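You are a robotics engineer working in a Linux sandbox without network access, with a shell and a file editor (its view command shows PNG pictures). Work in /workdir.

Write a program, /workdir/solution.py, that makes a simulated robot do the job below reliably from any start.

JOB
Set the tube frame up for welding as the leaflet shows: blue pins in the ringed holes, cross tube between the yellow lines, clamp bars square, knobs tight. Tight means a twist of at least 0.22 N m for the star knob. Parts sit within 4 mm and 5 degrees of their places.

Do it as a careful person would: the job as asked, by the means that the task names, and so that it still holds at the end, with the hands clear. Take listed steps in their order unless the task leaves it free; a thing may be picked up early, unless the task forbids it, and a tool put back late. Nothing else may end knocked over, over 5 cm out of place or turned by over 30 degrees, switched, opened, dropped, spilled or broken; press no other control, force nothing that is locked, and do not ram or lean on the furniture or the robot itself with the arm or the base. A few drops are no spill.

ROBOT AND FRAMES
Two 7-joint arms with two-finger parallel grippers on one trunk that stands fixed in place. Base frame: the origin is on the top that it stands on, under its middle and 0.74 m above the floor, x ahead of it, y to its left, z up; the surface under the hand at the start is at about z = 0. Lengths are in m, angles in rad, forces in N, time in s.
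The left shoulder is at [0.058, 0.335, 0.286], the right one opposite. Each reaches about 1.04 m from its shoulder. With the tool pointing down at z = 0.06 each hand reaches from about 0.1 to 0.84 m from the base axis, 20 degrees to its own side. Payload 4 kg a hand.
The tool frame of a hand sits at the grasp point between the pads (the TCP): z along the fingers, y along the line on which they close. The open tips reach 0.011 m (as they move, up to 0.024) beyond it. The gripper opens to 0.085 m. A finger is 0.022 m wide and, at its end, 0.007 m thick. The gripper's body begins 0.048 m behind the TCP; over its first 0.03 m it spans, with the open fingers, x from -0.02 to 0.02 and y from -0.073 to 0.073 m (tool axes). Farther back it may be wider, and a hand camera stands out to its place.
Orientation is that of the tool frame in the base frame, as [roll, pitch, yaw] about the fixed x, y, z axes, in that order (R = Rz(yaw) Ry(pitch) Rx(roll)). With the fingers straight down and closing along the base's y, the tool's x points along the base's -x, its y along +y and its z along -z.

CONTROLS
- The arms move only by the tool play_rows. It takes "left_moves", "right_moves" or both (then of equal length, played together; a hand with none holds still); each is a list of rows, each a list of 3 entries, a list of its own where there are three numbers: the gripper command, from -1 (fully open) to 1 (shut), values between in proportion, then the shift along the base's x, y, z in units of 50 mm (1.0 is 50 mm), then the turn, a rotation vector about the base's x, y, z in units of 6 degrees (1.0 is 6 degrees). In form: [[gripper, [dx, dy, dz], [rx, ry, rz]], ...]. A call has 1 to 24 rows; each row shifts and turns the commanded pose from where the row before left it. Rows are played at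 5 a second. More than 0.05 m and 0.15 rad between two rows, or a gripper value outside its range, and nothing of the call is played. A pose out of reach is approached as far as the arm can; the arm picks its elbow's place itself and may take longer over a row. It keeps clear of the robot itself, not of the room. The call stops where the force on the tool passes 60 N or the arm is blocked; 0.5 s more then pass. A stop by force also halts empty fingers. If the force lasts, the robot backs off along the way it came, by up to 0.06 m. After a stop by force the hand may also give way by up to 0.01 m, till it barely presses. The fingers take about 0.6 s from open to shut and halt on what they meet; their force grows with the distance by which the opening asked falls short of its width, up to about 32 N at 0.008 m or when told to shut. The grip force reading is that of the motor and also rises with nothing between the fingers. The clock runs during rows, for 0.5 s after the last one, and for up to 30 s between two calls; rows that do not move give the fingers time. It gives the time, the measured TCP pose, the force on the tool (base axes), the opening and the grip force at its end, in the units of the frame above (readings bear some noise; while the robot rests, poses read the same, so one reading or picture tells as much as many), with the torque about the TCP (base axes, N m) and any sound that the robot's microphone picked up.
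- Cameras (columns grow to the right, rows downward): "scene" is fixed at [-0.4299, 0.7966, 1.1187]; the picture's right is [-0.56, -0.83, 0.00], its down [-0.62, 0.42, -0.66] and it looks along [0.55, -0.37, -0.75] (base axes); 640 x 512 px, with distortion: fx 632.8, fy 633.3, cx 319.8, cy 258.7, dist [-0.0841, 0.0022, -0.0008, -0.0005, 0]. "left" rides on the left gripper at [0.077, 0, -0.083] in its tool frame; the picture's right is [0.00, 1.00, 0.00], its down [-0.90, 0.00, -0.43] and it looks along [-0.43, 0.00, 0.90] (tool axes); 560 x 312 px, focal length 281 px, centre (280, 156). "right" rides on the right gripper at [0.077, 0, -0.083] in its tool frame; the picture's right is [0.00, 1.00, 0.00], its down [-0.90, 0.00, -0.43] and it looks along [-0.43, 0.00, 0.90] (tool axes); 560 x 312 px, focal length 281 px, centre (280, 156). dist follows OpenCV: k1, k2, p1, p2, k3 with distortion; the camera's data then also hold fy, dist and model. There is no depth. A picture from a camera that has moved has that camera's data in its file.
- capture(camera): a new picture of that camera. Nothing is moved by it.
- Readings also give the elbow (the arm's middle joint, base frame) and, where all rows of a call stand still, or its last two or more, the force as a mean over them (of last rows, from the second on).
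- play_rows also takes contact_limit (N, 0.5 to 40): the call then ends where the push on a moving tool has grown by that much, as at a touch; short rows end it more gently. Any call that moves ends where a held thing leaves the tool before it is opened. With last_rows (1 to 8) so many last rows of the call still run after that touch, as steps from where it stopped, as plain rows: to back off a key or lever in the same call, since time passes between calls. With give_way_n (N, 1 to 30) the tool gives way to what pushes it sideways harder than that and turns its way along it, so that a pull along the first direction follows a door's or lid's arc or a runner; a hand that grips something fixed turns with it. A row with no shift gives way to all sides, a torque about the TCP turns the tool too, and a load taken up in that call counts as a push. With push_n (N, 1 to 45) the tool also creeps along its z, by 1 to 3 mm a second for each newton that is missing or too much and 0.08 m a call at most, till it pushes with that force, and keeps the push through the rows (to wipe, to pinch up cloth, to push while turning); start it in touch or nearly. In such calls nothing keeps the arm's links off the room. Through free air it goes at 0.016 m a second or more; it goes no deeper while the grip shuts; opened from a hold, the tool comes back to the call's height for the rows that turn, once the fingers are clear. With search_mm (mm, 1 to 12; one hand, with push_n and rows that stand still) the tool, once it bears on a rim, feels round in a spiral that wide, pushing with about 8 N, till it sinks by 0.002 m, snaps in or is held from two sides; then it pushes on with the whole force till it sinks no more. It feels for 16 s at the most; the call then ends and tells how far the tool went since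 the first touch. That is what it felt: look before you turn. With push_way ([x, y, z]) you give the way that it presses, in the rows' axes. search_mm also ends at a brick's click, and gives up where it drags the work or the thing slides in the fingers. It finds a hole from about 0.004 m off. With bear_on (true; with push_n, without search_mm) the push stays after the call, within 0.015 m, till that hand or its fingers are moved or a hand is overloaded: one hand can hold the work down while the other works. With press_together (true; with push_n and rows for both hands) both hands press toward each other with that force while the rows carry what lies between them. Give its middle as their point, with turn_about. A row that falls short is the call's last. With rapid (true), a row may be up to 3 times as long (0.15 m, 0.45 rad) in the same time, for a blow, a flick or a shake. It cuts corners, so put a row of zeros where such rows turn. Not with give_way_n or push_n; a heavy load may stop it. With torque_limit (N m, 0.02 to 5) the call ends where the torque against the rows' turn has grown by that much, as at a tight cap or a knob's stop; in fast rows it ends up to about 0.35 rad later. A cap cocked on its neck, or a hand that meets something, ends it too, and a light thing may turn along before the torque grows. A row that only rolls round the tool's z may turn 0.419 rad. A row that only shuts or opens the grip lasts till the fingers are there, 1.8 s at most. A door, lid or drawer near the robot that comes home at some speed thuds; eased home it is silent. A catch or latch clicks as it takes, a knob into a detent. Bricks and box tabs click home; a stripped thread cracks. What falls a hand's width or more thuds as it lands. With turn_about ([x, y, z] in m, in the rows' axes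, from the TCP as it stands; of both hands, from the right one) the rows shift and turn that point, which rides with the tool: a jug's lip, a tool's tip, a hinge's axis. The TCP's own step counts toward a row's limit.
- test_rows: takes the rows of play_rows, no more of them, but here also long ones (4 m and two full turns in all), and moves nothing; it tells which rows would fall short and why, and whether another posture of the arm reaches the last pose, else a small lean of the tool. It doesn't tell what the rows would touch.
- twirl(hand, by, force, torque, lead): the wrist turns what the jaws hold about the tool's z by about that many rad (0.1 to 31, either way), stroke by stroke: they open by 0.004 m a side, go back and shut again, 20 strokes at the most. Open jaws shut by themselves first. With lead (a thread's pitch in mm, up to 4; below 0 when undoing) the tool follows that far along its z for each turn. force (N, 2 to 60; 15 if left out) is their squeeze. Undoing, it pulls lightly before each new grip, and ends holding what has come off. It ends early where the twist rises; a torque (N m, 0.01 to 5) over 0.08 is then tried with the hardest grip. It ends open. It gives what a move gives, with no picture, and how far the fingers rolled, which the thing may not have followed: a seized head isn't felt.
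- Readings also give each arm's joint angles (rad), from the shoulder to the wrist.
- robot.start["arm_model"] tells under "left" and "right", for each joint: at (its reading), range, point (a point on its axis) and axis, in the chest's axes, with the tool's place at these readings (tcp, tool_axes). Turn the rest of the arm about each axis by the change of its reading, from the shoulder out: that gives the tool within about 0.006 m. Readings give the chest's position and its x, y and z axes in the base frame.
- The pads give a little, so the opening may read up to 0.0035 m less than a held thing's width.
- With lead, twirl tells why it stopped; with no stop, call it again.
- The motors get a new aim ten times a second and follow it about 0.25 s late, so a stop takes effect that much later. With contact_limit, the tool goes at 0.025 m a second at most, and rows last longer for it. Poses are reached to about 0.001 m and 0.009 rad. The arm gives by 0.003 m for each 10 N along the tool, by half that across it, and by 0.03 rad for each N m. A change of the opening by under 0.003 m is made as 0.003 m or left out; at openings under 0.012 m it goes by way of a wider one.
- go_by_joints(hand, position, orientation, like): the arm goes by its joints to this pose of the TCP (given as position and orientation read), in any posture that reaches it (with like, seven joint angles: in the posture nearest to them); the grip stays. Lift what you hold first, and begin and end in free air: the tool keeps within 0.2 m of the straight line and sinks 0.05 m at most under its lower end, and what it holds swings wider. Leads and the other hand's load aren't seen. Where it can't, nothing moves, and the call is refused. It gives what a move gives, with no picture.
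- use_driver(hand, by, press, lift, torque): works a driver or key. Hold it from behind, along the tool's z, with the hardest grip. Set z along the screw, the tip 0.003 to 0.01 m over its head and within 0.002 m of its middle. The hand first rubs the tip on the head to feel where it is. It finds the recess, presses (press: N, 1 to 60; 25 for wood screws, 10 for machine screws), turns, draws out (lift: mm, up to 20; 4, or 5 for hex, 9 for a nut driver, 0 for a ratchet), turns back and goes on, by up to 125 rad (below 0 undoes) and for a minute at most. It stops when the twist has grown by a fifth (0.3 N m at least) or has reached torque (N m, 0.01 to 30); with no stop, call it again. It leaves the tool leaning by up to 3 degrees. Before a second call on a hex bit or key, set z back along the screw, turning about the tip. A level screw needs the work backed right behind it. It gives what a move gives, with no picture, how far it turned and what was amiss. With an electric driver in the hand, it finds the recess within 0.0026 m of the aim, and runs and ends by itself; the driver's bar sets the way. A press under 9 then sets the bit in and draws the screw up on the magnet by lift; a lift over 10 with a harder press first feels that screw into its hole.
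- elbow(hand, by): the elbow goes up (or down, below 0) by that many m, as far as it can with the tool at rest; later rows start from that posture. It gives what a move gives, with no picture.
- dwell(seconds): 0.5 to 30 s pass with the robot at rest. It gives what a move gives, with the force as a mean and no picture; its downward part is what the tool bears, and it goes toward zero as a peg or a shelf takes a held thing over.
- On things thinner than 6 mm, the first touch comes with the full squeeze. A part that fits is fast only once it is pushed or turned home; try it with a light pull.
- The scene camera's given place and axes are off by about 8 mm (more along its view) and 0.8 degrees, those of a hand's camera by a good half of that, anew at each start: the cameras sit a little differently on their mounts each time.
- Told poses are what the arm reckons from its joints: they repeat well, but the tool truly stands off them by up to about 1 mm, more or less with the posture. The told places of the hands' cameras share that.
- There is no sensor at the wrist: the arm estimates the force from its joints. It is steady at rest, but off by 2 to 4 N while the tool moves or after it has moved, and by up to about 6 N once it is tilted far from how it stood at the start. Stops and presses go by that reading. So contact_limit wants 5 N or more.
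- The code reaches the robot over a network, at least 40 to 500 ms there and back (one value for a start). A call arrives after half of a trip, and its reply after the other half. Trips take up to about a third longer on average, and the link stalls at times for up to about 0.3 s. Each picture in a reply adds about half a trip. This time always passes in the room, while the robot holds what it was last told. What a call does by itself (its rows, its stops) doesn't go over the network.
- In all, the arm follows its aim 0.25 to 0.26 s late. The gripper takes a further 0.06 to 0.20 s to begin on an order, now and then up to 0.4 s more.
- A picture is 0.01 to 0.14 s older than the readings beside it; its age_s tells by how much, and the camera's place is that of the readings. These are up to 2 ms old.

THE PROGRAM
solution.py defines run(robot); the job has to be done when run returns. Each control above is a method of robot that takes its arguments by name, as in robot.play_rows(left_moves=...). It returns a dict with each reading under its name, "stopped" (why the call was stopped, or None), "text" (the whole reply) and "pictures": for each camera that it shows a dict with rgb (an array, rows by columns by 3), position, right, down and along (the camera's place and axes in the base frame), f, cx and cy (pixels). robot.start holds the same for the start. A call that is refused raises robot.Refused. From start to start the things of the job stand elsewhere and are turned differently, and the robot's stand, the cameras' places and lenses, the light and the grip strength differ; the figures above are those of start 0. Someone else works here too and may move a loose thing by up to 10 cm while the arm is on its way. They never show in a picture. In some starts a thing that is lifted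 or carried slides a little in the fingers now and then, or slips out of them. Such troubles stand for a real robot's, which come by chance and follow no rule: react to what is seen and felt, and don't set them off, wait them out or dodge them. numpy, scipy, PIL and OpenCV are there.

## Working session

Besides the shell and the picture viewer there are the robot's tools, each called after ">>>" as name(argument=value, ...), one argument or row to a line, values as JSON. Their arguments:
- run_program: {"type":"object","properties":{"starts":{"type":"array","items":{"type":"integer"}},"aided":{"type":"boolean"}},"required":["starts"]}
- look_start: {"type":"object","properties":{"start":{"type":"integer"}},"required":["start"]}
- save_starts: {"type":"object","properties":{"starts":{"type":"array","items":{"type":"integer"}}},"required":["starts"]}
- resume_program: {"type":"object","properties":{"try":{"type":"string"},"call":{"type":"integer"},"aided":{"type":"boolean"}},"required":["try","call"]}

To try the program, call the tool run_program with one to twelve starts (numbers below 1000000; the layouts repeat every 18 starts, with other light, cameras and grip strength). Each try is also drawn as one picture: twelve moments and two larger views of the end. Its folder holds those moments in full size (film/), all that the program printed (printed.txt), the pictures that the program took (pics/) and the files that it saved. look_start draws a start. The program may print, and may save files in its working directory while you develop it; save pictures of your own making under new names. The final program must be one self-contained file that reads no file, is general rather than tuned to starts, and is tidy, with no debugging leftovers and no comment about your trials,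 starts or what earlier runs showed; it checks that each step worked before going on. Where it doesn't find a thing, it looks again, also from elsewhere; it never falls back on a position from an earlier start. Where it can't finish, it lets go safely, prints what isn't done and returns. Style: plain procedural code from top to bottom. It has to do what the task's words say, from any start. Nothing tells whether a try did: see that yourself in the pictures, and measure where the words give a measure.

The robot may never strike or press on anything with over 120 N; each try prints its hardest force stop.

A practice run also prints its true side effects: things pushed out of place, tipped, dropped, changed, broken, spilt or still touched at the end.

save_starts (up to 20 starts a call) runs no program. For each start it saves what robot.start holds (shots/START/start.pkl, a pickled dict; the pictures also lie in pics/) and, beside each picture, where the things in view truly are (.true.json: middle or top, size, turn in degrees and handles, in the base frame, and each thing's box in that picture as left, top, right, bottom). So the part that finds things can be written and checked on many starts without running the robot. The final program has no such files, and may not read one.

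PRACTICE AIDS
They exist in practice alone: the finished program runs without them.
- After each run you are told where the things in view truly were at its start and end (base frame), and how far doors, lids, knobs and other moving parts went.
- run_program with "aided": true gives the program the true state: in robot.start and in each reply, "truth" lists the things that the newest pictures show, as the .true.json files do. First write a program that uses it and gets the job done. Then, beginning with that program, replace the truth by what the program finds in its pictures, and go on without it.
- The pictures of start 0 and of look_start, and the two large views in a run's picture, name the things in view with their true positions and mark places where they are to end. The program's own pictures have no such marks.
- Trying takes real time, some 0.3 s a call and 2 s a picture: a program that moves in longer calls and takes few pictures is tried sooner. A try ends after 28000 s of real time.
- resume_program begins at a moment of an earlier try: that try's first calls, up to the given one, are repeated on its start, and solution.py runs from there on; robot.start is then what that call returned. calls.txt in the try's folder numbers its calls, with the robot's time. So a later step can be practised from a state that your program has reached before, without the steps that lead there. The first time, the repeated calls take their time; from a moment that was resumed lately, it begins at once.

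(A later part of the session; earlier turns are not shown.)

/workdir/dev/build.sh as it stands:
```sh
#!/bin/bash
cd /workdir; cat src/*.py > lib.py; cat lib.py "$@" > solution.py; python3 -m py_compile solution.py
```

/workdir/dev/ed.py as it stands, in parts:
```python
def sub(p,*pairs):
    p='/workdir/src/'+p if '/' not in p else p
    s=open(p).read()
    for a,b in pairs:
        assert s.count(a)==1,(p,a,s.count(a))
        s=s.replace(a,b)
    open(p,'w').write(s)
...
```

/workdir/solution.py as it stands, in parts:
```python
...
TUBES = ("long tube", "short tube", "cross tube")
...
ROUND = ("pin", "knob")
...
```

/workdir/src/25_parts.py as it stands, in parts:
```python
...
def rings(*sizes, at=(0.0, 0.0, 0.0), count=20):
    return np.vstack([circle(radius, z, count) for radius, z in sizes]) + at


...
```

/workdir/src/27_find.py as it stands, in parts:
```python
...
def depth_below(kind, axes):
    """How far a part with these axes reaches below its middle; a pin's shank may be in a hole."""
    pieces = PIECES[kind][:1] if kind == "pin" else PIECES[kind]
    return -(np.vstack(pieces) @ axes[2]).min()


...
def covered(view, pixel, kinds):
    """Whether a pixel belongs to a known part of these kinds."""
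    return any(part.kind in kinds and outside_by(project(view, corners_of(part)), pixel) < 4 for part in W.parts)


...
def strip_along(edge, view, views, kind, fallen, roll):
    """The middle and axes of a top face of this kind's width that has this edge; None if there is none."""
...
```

```bash
cd /workdir && sed -n 60,200p src/20_cam.py; cat src/27_find.py
```

```text
        cv2.fillConvexPoly(mask, cv2.convexHull(np.round(pixels).astype(np.int32)), 1)
    return mask.astype(np.float32)


def in_view(view, pixels):
    """Whether pixels are in the picture and not behind the fingers."""
    return in_picture(view, pixels) & (sample(view.fingers, pixels) < 0.5)


def sample(image, pixels):
    flat = np.clip(pixels, -1000, 2000).reshape(-1, 2)
    grid = np.zeros((len(flat) // 256 + 1, 256, 2), np.float32)
    grid.reshape(-1, 2)[:len(flat)] = flat
    values = cv2.remap(image, grid, None, cv2.INTER_LINEAR, borderMode=cv2.BORDER_REPLICATE)
    return values.reshape((-1,) + image.shape[2:])[:len(flat)].reshape(np.shape(pixels)[:-1] + image.shape[2:])


def steepest(image, pixels, normals, reach):
    """Where an image rises (a colour one: changes) most steeply along each normal: pixels, and how steeply."""
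    steps = np.arange(-reach - 1, reach + 1.01, 0.25)
    profile = sample(image, pixels[..., None, :] + steps[:, None] * normals[..., None, :])
    slope = ndimage.gaussian_filter1d(profile, 2.0, axis=1, order=1, mode="nearest") * 4
    if image.ndim == 3:
        slope = np.linalg.norm(slope, axis=-1)
    k = slope[..., 4:-4].argmax(axis=-1)[..., None] + 4
    before, peak, after = (np.take_along_axis(slope, k + d, axis=-1)[..., 0] for d in (-1, 0, 1))
    shift = np.clip(0.5 * (before - after) / np.minimum(before - 2 * peak + after, -1e-6), -1, 1)
    return pixels + (steps[k[..., 0]] + 0.25 * shift)[..., None] * normals, peak


def fit_circle(view, image, centre, radius, reach):
    """Centre, radius and scatter (pixels) of a level circle at whose rim the image rises outward."""
    ring = circle(1.0, count=32)
    pixels = project(view, centre + radius * ring)
    if not in_picture(view, pixels).all():
        return None
    along = np.roll(pixels, -1, axis=0) - np.roll(pixels, 1, axis=0)
    normals = along[:, ::-1] * [1, -1] / np.linalg.norm(along, axis=1, keepdims=True)
    normals *= np.sign(np.sum(normals * (pixels - pixels.mean(axis=0))))
    found, slope = steepest(image, pixels, normals, reach)
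    rim = back_project(view, found, centre[2]) - centre
    pixel_size = radius / np.linalg.norm(pixels - pixels.mean(axis=0), axis=1).mean()
    design = np.column_stack([2 * rim[:, :2], np.ones(len(rim))])
    weight = np.ones(len(rim))
    for _ in range(5):
        x, y, c = np.linalg.lstsq(design * weight[:, None], (rim ** 2).sum(axis=1) * weight, rcond=None)[0]
        size = np.sqrt(max(c + x * x + y * y, 1e-9))
        miss = (np.linalg.norm(rim - [x, y, 0], axis=1) - size) / pixel_size
        weight = 1 / np.sqrt(1 + (miss / 0.4) ** 4)
    return centre + [x, y, 0], size, np.quantile(np.abs(miss), 0.8), np.quantile(slope, 0.2)


# ---------------------------------------------------------------- the plate

def yellowness(view):
    red, green, blue = np.moveaxis(view.smooth, -1, 0)
    return np.minimum(red, 1.15 * green) - blue


def ring_candidates(view):
    """Places of yellow rings with a dark middle."""
    yellow = yellowness(view)
    mask = (yellow > 0.3 * view.smooth.max(axis=-1)) & (yellow > 25)
    contours, nesting = cv2.findContours(mask.astype(np.uint8), cv2.RETR_CCOMP, cv2.CHAIN_APPROX_NONE)
    places = []
    for k, contour in enumerate(contours):
        if nesting[0, k, 2] >= 0 and len(contour) > 15:
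            rim = back_project(view, contour[:, 0], PLATE_TOP)
            radii = np.linalg.norm(rim - rim.mean(axis=0), axis=1)
            if 0.012 < radii.mean() < 0.020 and radii.std() < 0.0025:
                places.append(rim.mean(axis=0)[:2])
    return np.array(places).reshape(-1, 2)


def plate_from_rings(places):
    """The plate's (x, y, yaw) that explains most rings; None with fewer than four."""
    best, most = None, 3.0
    for a, b in itertools.combinations(places, 2):
        for p, q in itertools.permutations(RINGS, 2):
            if abs(np.linalg.norm(b - a) - np.linalg.norm(q - p)) > 0.012:
                continue
            yaw = bearing(b - a) - bearing(q - p)
            middle = (a + b) / 2 - spin(yaw)[:2, :2] @ (p + q) / 2
            rings = on_plate(RINGS, plate=(*middle, yaw))[:, :2]
            miss = np.linalg.norm(rings[:, None] - places, axis=2).min(axis=1)
            score = np.sum(1 - 0.2 * miss[miss < 0.012] / 0.012)
            if score > most:
                facing = heading(yaw + np.pi / 2)[:2] @ middle > 0
                best, most = np.array([*middle, wrap(yaw if facing else yaw + np.pi)]), score
    return best


def plate_marks(view, plate, reach):
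    """Jig coordinates and pixels of the rings and holes that show clearly."""
    grey, yellow = view.smooth.mean(axis=-1), -yellowness(view)
    marks, pixels = [], []
    for hole in HOLES:
        ringed = np.abs(RINGS - hole).sum(axis=1).min() < 1e-6
        image, radius, steep = (yellow, 0.016, 6.0) if ringed else (grey, 0.0077, 2.0)
        fit = fit_circle(view, image, on_plate(hole, plate=plate), radius, reach)
        fit = fit and fit_circle(view, image, fit[0], radius, 2)
        if fit and abs(fit[1] - radius) < 0.0013 and fit[2] < 0.4 and fit[3] > steep:
            marks.append(hole)
            pixels.append(project(view, fit[0]))
    return np.array(marks).reshape(-1, 2), np.array(pixels).reshape(-1, 2)


def registered(view):
    """Trim the camera's place in a view of the jig by the holes that show in it."""
    marks, pixels = plate_marks(view, W.plate, 3)
    if len(marks) < 6:
        return view

    def misses(trim):
        return np.append((project(mounted(view, W.mount[view.hand] + trim), on_plate(marks)) - pixels).ravel() / 0.2,
                         trim / np.repeat([0.001, 0.002], 3))

    return mounted(view, W.mount[view.hand] + least_squares(misses, np.zeros(6), loss="soft_l1", x_scale=0.001).x)


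# ---------------------------------------------------------------- finding parts in pictures

def depth_below(kind, axes):
    """How far a part with these axes reaches below its middle; a pin's shank may be in a hole."""
    pieces = PIECES[kind][:1] if kind == "pin" else PIECES[kind]
    return -(np.vstack(pieces) @ axes[2]).min()


def levels_under(kind, point):
    """The heights on which a part may rest here, the likeliest first."""
    if over_plate(point, 0.005):
        return [PLATE_TOP + rise for rise in {"pin": (0, 0.016), "knob": (0.03, 0, 0.02)}.get(kind, (0, 0.02))]
    return [PIN_BLOCK_TOP, 0.0, 0.016, PIN_BLOCK_TOP + 0.016] if kind == "pin" else [0.0, PIN_BLOCK_TOP]


def canonical(part):
    """The same part, with those of its alike axes that put z up most and, for a pin, y level."""
    if part.kind == "pin":
        side = np.cross(UP, part.axes[:, 2]) + [0, 1e-9, 0]
        part.axes = np.column_stack([np.cross(unit(side), part.axes[:, 2]), unit(side), part.axes[:, 2]])
    elif part.kind != "knob":
        alike = [np.eye(3), turned([0, np.pi, 0])]
        alike += [turned([side * np.pi / 2, 0, 0]) for side in (-1, 1) if part.kind == "cross tube"]
        part.axes = max((part.axes @ turn for turn in alike), key=lambda axes: axes[2, 2])
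    return part


def laid_flat(part):
    """The part on its nearest flat side, on the nearest level that may bear it."""
    if part.kind == "knob" and 0.3 < part.axes[2, 2] < 0.88:
        up = max(circle(np.sin(KNOB_SLANT), np.cos(KNOB_SLANT), 5) @ part.axes.T, key=lambda up: up[2])
    elif part.kind in ROUND and abs(part.axes[2, 2]) < 0.7:
        up = unit(UP - part.axes[2, 2] * part.axes[:, 2])
    else:
        k = 2 if part.kind in ROUND else 1 + np.argmax(np.abs(part.axes[2, 1:]))
        up = part.axes[:, k] * np.sign(part.axes[2, k])
    axes = Rotation.align_vectors([UP], [up])[0].as_matrix() @ part.axes
    heights = np.add(levels_under(part.kind, part.at), depth_below(part.kind, axes))
    return new_part(part.kind, [*part.at[:2], heights[np.argmin(np.abs(heights - part.at[2]))]], axes)


def measured(part, views, reaches=(0.006, 0.003, 0.002)):
    """The part as it lies in the views: flat, unless it matches clearly better aslant."""
    flat = fitted(laid_flat(part), views, FLAT, reaches)
    if flat.quality > 0.92:
        return canonical(flat)
    free = fitted(part, views, FREE, reaches)
    flat = max(flat, fitted(laid_flat(free), views, FLAT, reaches[1:]), key=quality)
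    return canonical(flat if flat.quality > free.quality - 0.12 else free)


def quality(part):
    return part.quality


def covered(view, pixel, kinds):
    """Whether a pixel belongs to a known part of these kinds."""
    return any(part.kind in kinds and outside_by(project(view, corners_of(part)), pixel) < 4 for part in W.parts)


def on_bench(point):
    return block_distances(point, tall_obstacles()) > 0 and (np.abs(to_plate(point)) < (0.8, 0.5)).all()


def blobs(view, kind):
    """The pixels of patches that have a round part's tone and about its size, the clearest first."""
    radius, least, contrast = {"pin": (0.009, 0.45, 0.4), "knob": (0.017, -2.45, 0.22)}[kind]
    steps = np.arange(-1.3, 1.3, 0.0025 / view.at[2]) * view.at[2]
    points = np.stack(np.meshgrid(view.at[0] + steps, view.at[1] + steps, [0.03]), axis=-1)[:, :, 0]
    pixels, cells = project(view, points), radius / 0.0025
    tone = sample(view.tones[TONE[kind]], pixels)
    inside, blurred = cv2.GaussianBlur(tone, (0, 0), cells / 2), cv2.GaussianBlur(tone, (0, 0), 1.0)
    rim = [np.roll(blurred, np.round(step[:2]).astype(int), axis=(0, 1)) for step in circle(cells + 5.5, count=8)]
    score = (inside - np.sort(rim, axis=0)[5]) * (inside > least) * in_view(view, pixels)
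    peaks = (score > contrast) & (score == ndimage.maximum_filter(score, int(3 * cells)))
    if kind == "knob":
        peaks &= ~over_plate(points, -0.005)
    return [pixels[peaks][k] for k in np.argsort(-score[peaks]) if on_bench(points[peaks][k])]


def round_guesses(view, views, kind, pixel, fallen):
    """Poses that a pin or knob seen about this pixel may have; a fallen one may lie any way up."""
    turns = [spin(yaw) for yaw in ((0.0,) if kind == "pin" else (0.0, 0.31, 0.63, 0.94))]
    ways, levels = [np.eye(3)], levels_under(kind, back_project(view, pixel, 0.04))
    if fallen:
        ways += [turned([0, np.pi, 0])] + [spin(k * np.pi / 6) @ turned([0, tilt, 0])
                                           for tilt in (np.pi / 2, KNOB_SLANT) for k in range(12)]
    steps = np.linspace(-0.6, 0.6, 11) * HALF[kind][0]
    shifts = np.array([(x, y, 0) for x in steps for y in steps])
    for axes in (way @ turn for way in ways for turn in turns):
        middles = [back_project(view, pixel, level + depth_below(kind, axes)) for level in (levels if fallen else levels[:1])]
        yield best_placed(new_part(kind, middles[0], axes), views, np.vstack([middle + shifts for middle in middles]))


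def best_placed(part, views, places):
    """The part at that of the places where its outline matches the views best, by a quick and lenient measure."""
    total, count = np.zeros(len(places)), 5
    for view in views:
        _, pixels, normals, tones, shown = outline(part, view, [])
        tone, shown = view.tones[TONE[part.kind]], shown & (tones != "any")
        pixels = pixels[shown] + (project(view, places) - project(view, part.at))[:, None]
        span = normals[shown] * 0.003 * view.f / np.linalg.norm(part.at - view.at)
        total += np.clip((sample(tone, pixels - span) - sample(tone, pixels + span)) / 0.35, -1, 1).sum(axis=1)
        count += shown.sum()
    part.at, part.quality = places[np.argmax(total)], total.max() / count
    return part


def round_part_at(view, views, kind, pixel, fallen):
    """The pin or knob that matches best about this pixel, in a list that is empty if none matches."""
    near = [other for other in views if shows(other, back_project(view, pixel[None], 0.025))[0]]
    guesses = sorted(round_guesses(view, near, kind, pixel, fallen), key=quality)[-16:]
    guesses = sorted((fitted(guess, near, FLAT) for guess in guesses if guess.quality > 0.45), key=quality)[-4:]
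    return sorted((measured(guess, views) for guess in guesses), key=quality)[-1:]


def round_parts(views, kind, fallen):
    for view in views:
        for pixel in blobs(view, kind):
            if not covered(view, pixel, HALF):
                yield from round_part_at(view, views, kind, pixel, fallen)


def edge_score(views, tone, points, outward):
    """How clearly the tone falls outward at each point, as a mean over the views that show it."""
    total, count = np.full(points.shape[:-1], 0.15), 0.5
    span = outward * (0.004 if tone == "red" else 0.0028)
    for view in views:
        inner, outer = project(view, points - span), project(view, points + span)
        shown = in_view(view, outer)
        total = total + shown * np.clip((sample(view.tones[tone], inner) - sample(view.tones[tone], outer)) / 0.4, -1, 1)
        count = count + shown
    return total / count


def straight_edges(view, tone):
    """The straight edges in a picture as pairs of pixels, the longest first."""
    picture = np.clip(view.tones[tone] * 50 + (100 if tone == "red" else -50), 0, 255).astype(np.uint8)
    found = cv2.createLineSegmentDetector(scale=0.6).detect(picture)[0]
    edges = np.zeros((0, 2, 2)) if found is None else found.reshape(-1, 2, 2).astype(float)
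    lengths = np.linalg.norm(edges[:, 1] - edges[:, 0], axis=1)
    return [edges[k] for k in np.argsort(-lengths) if lengths[k] > 22 and in_view(view, edges[k].mean(axis=0)[None])[0]]


def strip_along(edge, view, views, kind, fallen, roll):
    """The middle and axes of a top face of this kind's width that has this edge; None if there is none."""
    _, width, height = np.abs(HALF[kind] @ turned([roll, 0, 0]))
    tops = np.add(levels_under(kind, back_project(view, edge.mean(axis=0), 0.04)), 2 * height)
    heights = [(top, top) for top in tops]
    if fallen:
        heights += list(itertools.product(np.arange(0.01, 0.11, 0.005), repeat=2))
    heights = np.array(heights * 2)
    ends = back_project(view, edge, heights[:, :, None])
    ends[len(ends) // 2:] = ends[len(ends) // 2:, ::-1]
    along = unit(ends[:, 1] - ends[:, 0])
    across = unit(np.cross(UP, along))
    middles = ends[:, :1] + np.linspace(0.1, 0.9, 6)[:, None] * (ends[:, 1:] - ends[:, :1]) + width * across[:, None]
    views = [other for other in views if unhidden(other.at[None], middles[0]).all()]
    score = np.minimum(*[edge_score(views, TONE[kind], middles + side * width * across[:, None],
                                    side * across[:, None]).mean(axis=1) for side in (-1, 1)])
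    k = np.argmax(score - 0.15 * np.abs(along[:, 2]) - (np.abs(along[:, 2]) > 0.65))
    if score[k] < 0.4 or not on_bench(middles[k].mean(axis=0)):
        return None
    return middles[k].mean(axis=0), np.column_stack([along[k], across[k], np.cross(along[k], across[k])])


def part_on_strip(middle, axes, views, kind, roll):
    """The part with its top face on a strip, shifted along it to where its outline matches best."""
    rolled = turned([roll, 0, 0])
    part = new_part(kind, middle - abs(rolled[2] @ HALF[kind]) * axes[:, 2], axes @ rolled)
    face = corners_of(part, top_face(part))
    sides = np.roll(face, -1, axis=0) - face
    outward = unit(np.cross(sides, axes[:, 2]))
    outward *= np.sign(outward[0] @ (face[0] - middle))
    shifts = np.arange(-HALF[kind][0], HALF[kind][0], 0.002)[:, None] * axes[:, 0]
    points = face[:, None] + np.linspace(0.12, 0.88, 7)[:, None] * sides[:, None] + shifts[:, None, None]
    views = [view for view in views if unhidden(view.at[None], spine_of(part)).all()]
    score = edge_score(views, TONE[kind], points, outward[:, None]).mean(axis=(1, 2))
    part.at, part.quality = part.at + shifts[np.argmax(score)], score.max() - 0.05 * abs(np.sin(roll))
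    return part


def long_parts(views, kinds, fallen):
    rolls = {kind: [0.0, np.pi, np.pi / 2, -np.pi / 2][:4 if fallen else 2] if kind in MITRED else [0.0] for kind in kinds}
    for side, view in itertools.product((0.0, np.pi / 2) if fallen and "clamp bar" in kinds else (0.0,), views):
        for edge in straight_edges(view, TONE[kinds[0]]):
            strip = not covered(view, edge.mean(axis=0), TUBES + kinds) and strip_along(edge, view, views, kinds[0], fallen, side)
            if strip:
                guess = max((part_on_strip(*strip, views, kind, side + roll) for kind in kinds for roll in rolls[kind]), key=quality)
                if guess.quality > 0.45:
                    yield measured(canonical(guess), views)


def covering(view, shapes):
    """1 where these convex shapes are in the picture."""
    mask = np.zeros(view.rgb.shape[:2], np.uint8)
    for corners in shapes:
        if shows(view, np.vstack([corners, corners.mean(axis=0)])).any():
            cv2.fillConvexPoly(mask, cv2.convexHull(np.round(project(view, corners)).astype(np.int32)), 1)
    return mask


def odd_spot(views):
    """Where on the jig the views show something dark that doesn't belong there; None if nowhere.

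    A black knob hardly stands out from the plate, but it has sharp edges and hides what is pale or red.
    """
    spots = on_plate(np.stack(np.meshgrid(np.arange(-0.18, 0.18, 0.0025), np.arange(-0.13, 0.13, 0.0025)), axis=-1), 0.018)
    shapes = ([corners_of(part) for part in W.parts] + [circle(0.0085) + hole for hole in on_plate(HOLES)]
              + [rings((0.005, 0), (0.005, STUD_HEIGHT), at=stud) for stud in on_plate(STUDS)])
    total, count = np.zeros(spots.shape[:2]), 0.3
    for view in views:
        grey, pixels = np.log(view.smooth.mean(axis=-1) + 25), project(view, spots)
        sharp = np.abs(cv2.GaussianBlur(grey, (0, 0), 0.8) - cv2.GaussianBlur(grey, (0, 0), 1.8))
        bare = over_plate(back_project(view, np.indices(grey.shape)[::-1].transpose(1, 2, 0), PLATE_TOP))
        bare &= (covering(view, shapes) == 0) & (yellowness(view) < 12) & (view.fingers == 0)
        tops = covering(view, [corners_of(part, top_face(part)) for part in W.parts if part.kind not in ROUND])
        tops &= (covering(view, [corners_of(part) for part in known("knob")]) == 0) & (view.fingers == 0)
        odd = (cv2.erode(bare.astype(np.uint8), np.ones((9, 9))) * np.clip(sharp / 0.015 - 0.7, 0, 1)
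               + cv2.erode(tops, np.ones((5, 5))) * (view.tones["dark"] > -2.2))
        total += ndimage.gaussian_filter(sample(odd.astype(np.float32), pixels) * in_view(view, pixels), 4)
        count += ndimage.gaussian_filter(1.0 * in_view(view, pixels), 4)
    score = total / count
    return spots[np.unravel_index(score.argmax(), score.shape)] if score.max() > 0.14 else None


def known(kind):
    return [part for part in W.parts if part.kind == kind]


def forget(part):
    W.parts = [other for other in W.parts if other is not part]


def mislaid(part):
    """Note that a part is not where it was thought to be, so that it is looked for from there on."""
    forget(part)
    W.last_seen[part.kind] = part.at
    W.sought.discard(part.kind)


def is_gone(part, views):
    """Whether the views show a part's spot, but not the part."""
    there = fitted(part, views, FLAT)
    return there.shown > 0.8 and there.quality < 0.5


def find_parts(views, kind, fallen=False):
    """Add the missing parts of this kind (of tubes, all kinds) that show in the views to the known ones."""
    kinds = tuple(other for other in (TUBES if kind in TUBES else (kind,)) if len(known(other)) < COUNT[other])
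    if not kinds:
        return
    first = len(W.parts)
    for part in round_parts(views, kind, fallen) if kind in ROUND else long_parts(views, kinds, fallen):
        doubted = part.quality < 0.95 and any(same_part(part, other) for other in W.ruled_out)
        if part.quality > 0.68 and part.shown > 0.5 and not doubted and not any(same_part(part, other) for other in W.parts):
            W.parts.append(part)
    W.parts, found = W.parts[:first], W.parts[first:]
    for part in sorted(found, key=lambda part: -part.quality - 0.3 * part.shown - 0.1 * min(len(part.views), 2)):
        if len(known(part.kind)) < COUNT[part.kind]:
            part.sure = not fallen and part.quality > 0.88 and part.shown > 0.8 and part.axes[2, 2] > 0.9999
            W.parts.append(part)
    for view in views:
        update_map(view)


def update_map(view):
    """Lower the map where a view shows the green bench or a known part; the rest counts as clutter."""
    red, green, blue = np.moveaxis(cv2.blur(view.smooth, (3, 3)), -1, 0)
    bench = (green - red > 0.045 * (green + red)) & (np.abs(blue - green) < 0.08 * (blue + green))
    explained = covering(view, [corners_of(part) for part in W.parts])
    near = np.linalg.norm(MAP_POINTS - view.at * [1, 1, 0], axis=-1) < 1.5 * view.at[2]
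    pixels, heights = project(view, MAP_POINTS[near]), W.heights[near]
    shown = in_view(view, pixels)
    heights[shown & (sample(cv2.dilate(explained, np.ones((7, 7))), pixels) > 0) & (heights > PIN_BLOCK_TOP)] = 0
    heights[shown & (sample(cv2.erode(bench.astype(np.uint8), np.ones((2, 2))), pixels) > 0)] = 0
    W.heights[near] = heights
    W.heights[over_plate(MAP_POINTS, 0.03) & (W.heights > 0)] = PIN_BLOCK_TOP
    W.heights[over_plate(MAP_POINTS, 0.004)] = 0
    if W.leaflet is not None:
        W.heights[block_distances(MAP_POINTS, W.leaflet[None]) < 0.012] = 0
    for part in filter(in_pin_block, W.parts):
        distance = np.linalg.norm(MAP_POINTS - part.at * [1, 1, 0], axis=-1)
        W.heights[(distance < 0.022) | ((distance < 0.05) & (W.heights > 0))] = PIN_BLOCK_TOP
    for top in (PIN_BLOCK_TOP, CLUTTER_TOP):
        taken = cv2.morphologyEx((W.heights >= top).astype(np.uint8), cv2.MORPH_OPEN, np.ones((3, 3)))
        W.distance_to[top] = cv2.distanceTransform(1 - taken, cv2.DIST_L2, 5) * CELL - CELL / 2
```

```bash
cd /workdir && dev/build.sh && python3 -m pyflakes solution.py 2>&1 | head; python3 - <<'E'
import ast,re
s=open('/workdir/solution.py').read(); t=ast.parse(s)
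names=[n.name for n in t.body if isinstance(n,(ast.FunctionDef,ast.ClassDef))]
for n in t.body:
    if isinstance(n,ast.Assign):
        for g in n.targets: names+=[x.id for x in ast.walk(g) if isinstance(x,ast.Name)]
print('unused',[n for n in names if len(re.findall(r'\b'+n+r'\b',s))<2])
print('dups',{n for n in names if names.count(n)>1})
print(max(map(len,s.split('\n'))),sum(len(l)>125 for l in s.split('\n')),s.count('\n'),re.findall(r'print\(.*',s),re.findall(r'truth|open\(|pickle',s))
print(re.findall(r'\n\n\n\n.*',s), re.findall(r'[^\n]\n\n# ---.*',s))
E
```

```text
python3.13: No module named pyflakes
unused ['run']
dups {'PIECES'}
136 10 2129 ['print("Trouble: %s." % trouble)', 'print("Not done: the %s at (%.3f, %.3f) on the jig." % (place.kind, *place.uv))'] []
['\n\n\n\n# ---------------------------------------------------------------- choosing how to hold a part'] ['2\n\n# ---------------------------------------------------------------- driving the arms', "P\n\n# ---------------------------------------------------------------- the plate, the cameras' mounts and the leaflet"]
```

```bash
cd /workdir && python3 - <<'E'
import glob
for f in sorted(glob.glob('src/*.py')):
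    s=open(f).read().strip('\n')+'\n'
    open(f,'w').write(s if '10_head' in f else '\n\n'+s)
E
dev/build.sh; awk 'length>125{print FILENAME": "FNR": "$0}' src/*.py
```

```text
src/25_parts.py: 23: PIECES["pin"] = [rings((0.0125, -0.011), (0.0125, 0.009), (0.0105, 0.011)), rings((0.008, -0.011), (0.008, -0.0255), (0.0065, -0.027))]
src/25_parts.py: 25:     rings((0.0072, -0.001), (0.008, 0.0003), (0.008, 0.0107), (0.0072, 0.012), at=at, count=14) for at in circle(0.0145, count=5)]
src/25_parts.py: 58:     """The pieces whose outlines can be seen, each with its tone, the nearest first. Of a shiny tube that is the top alone."""
src/25_parts.py: 111:         counts = np.interp(np.linalg.norm(drawn[k][after] - drawn[k][order], axis=1), (2.5, 35, 400, 1200), (1, 14, 14, 60)).astype(int)
src/27_find.py: 93:         middles = [back_project(view, pixel, level + depth_below(kind, axes)) for level in (levels if fallen else levels[:1])]
src/27_find.py: 189:             strip = not covered(view, edge.mean(axis=0), TUBES + kinds) and strip_along(edge, view, views, kinds[0], fallen, side)
src/27_find.py: 191:                 guess = max((part_on_strip(*strip, views, kind, side + roll) for kind in kinds for roll in rolls[kind]), key=quality)
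src/50_cal.py: 67:         inside, outside = (project(view, places[:, None] + (edges[:, :2] + by * edges[:, 2:]) @ sheet) for by in (band, -band))
src/60_grip.py: 7:     faces = [(0, 0)] + {"pin": [(0, np.pi)], "knob": [(0, np.pi)], "cross tube": []}.get(kind, [(np.pi / 2, 0), (-np.pi / 2, 0)])
src/70_job.py: 101:     areas += [(hand, bench_points(*span, -0.4, 0.42), 0.33) for hand, span in (("right", (-0.2, 0.7)), ("left", (-0.7, 0.3)))]
```

```bash
cd /workdir/dev && python3 - <<'E'
from ed import *
sub('25_parts.py',("(0.0105, 0.011)), rings((0.008, -0.011)","(0.0105, 0.011)),\n                 rings((0.008, -0.011)"),
 ("at=at, count=14) for at in circle","at=at, count=14)\n    for at in circle"),
 ('''"""The pieces whose outlines can be seen, each with its tone, the nearest first. Of a shiny tube that is the top alone."""''','''"""The pieces whose outlines can be seen, with their tones, the nearest first; of a shiny tube, the top alone."""'''),
 ("        counts = np.interp(np.linalg.norm(drawn[k][after] - drawn[k][order], axis=1), (2.5","        lengths = np.linalg.norm(drawn[k][after] - drawn[k][order], axis=1)\n        counts = np.interp(lengths, (2.5"))
sub('27_find.py',("depth_below(kind, axes)) for level in (levels","depth_below(kind, axes))\n                   for level in (levels"),
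 ("            strip = not covered(view, edge.mean(axis=0), TUBES + kinds) and strip_along(edge, view, views, kinds[0], fallen, side)\n",
  "            if covered(view, edge.mean(axis=0), TUBES + kinds):\n                continue\n            strip = strip_along(edge, view, views, kinds[0], fallen, side)\n"),
 ("side + roll) for kind in kinds for roll","side + roll)\n                             for kind in kinds for roll"))
sub('50_cal.py',(" @ sheet) for by in (band, -band))"," @ sheet)\n                           for by in (band, -band))"))
sub('60_grip.py',('''    faces = [(0, 0)] + {"pin": [(0, np.pi)], "knob": [(0, np.pi)], "cross tube": []}.get(kind, [(np.pi / 2, 0), (-np.pi / 2, 0)])''','''    faces = [(0, 0)] + ([(0, np.pi)] if kind in ROUND else [] if kind == "cross tube" else [(np.pi / 2, 0), (-np.pi / 2, 0)])'''))
sub('70_job.py',(", 0.33) for hand, span in",", 0.33)\n              for hand, span in"))
E
cd ..; dev/build.sh; awk 'length>125' solution.py; md5sum solution.py
```

```text
daf30936a1f78c0fe3e78914d089e31e  solution.py
```

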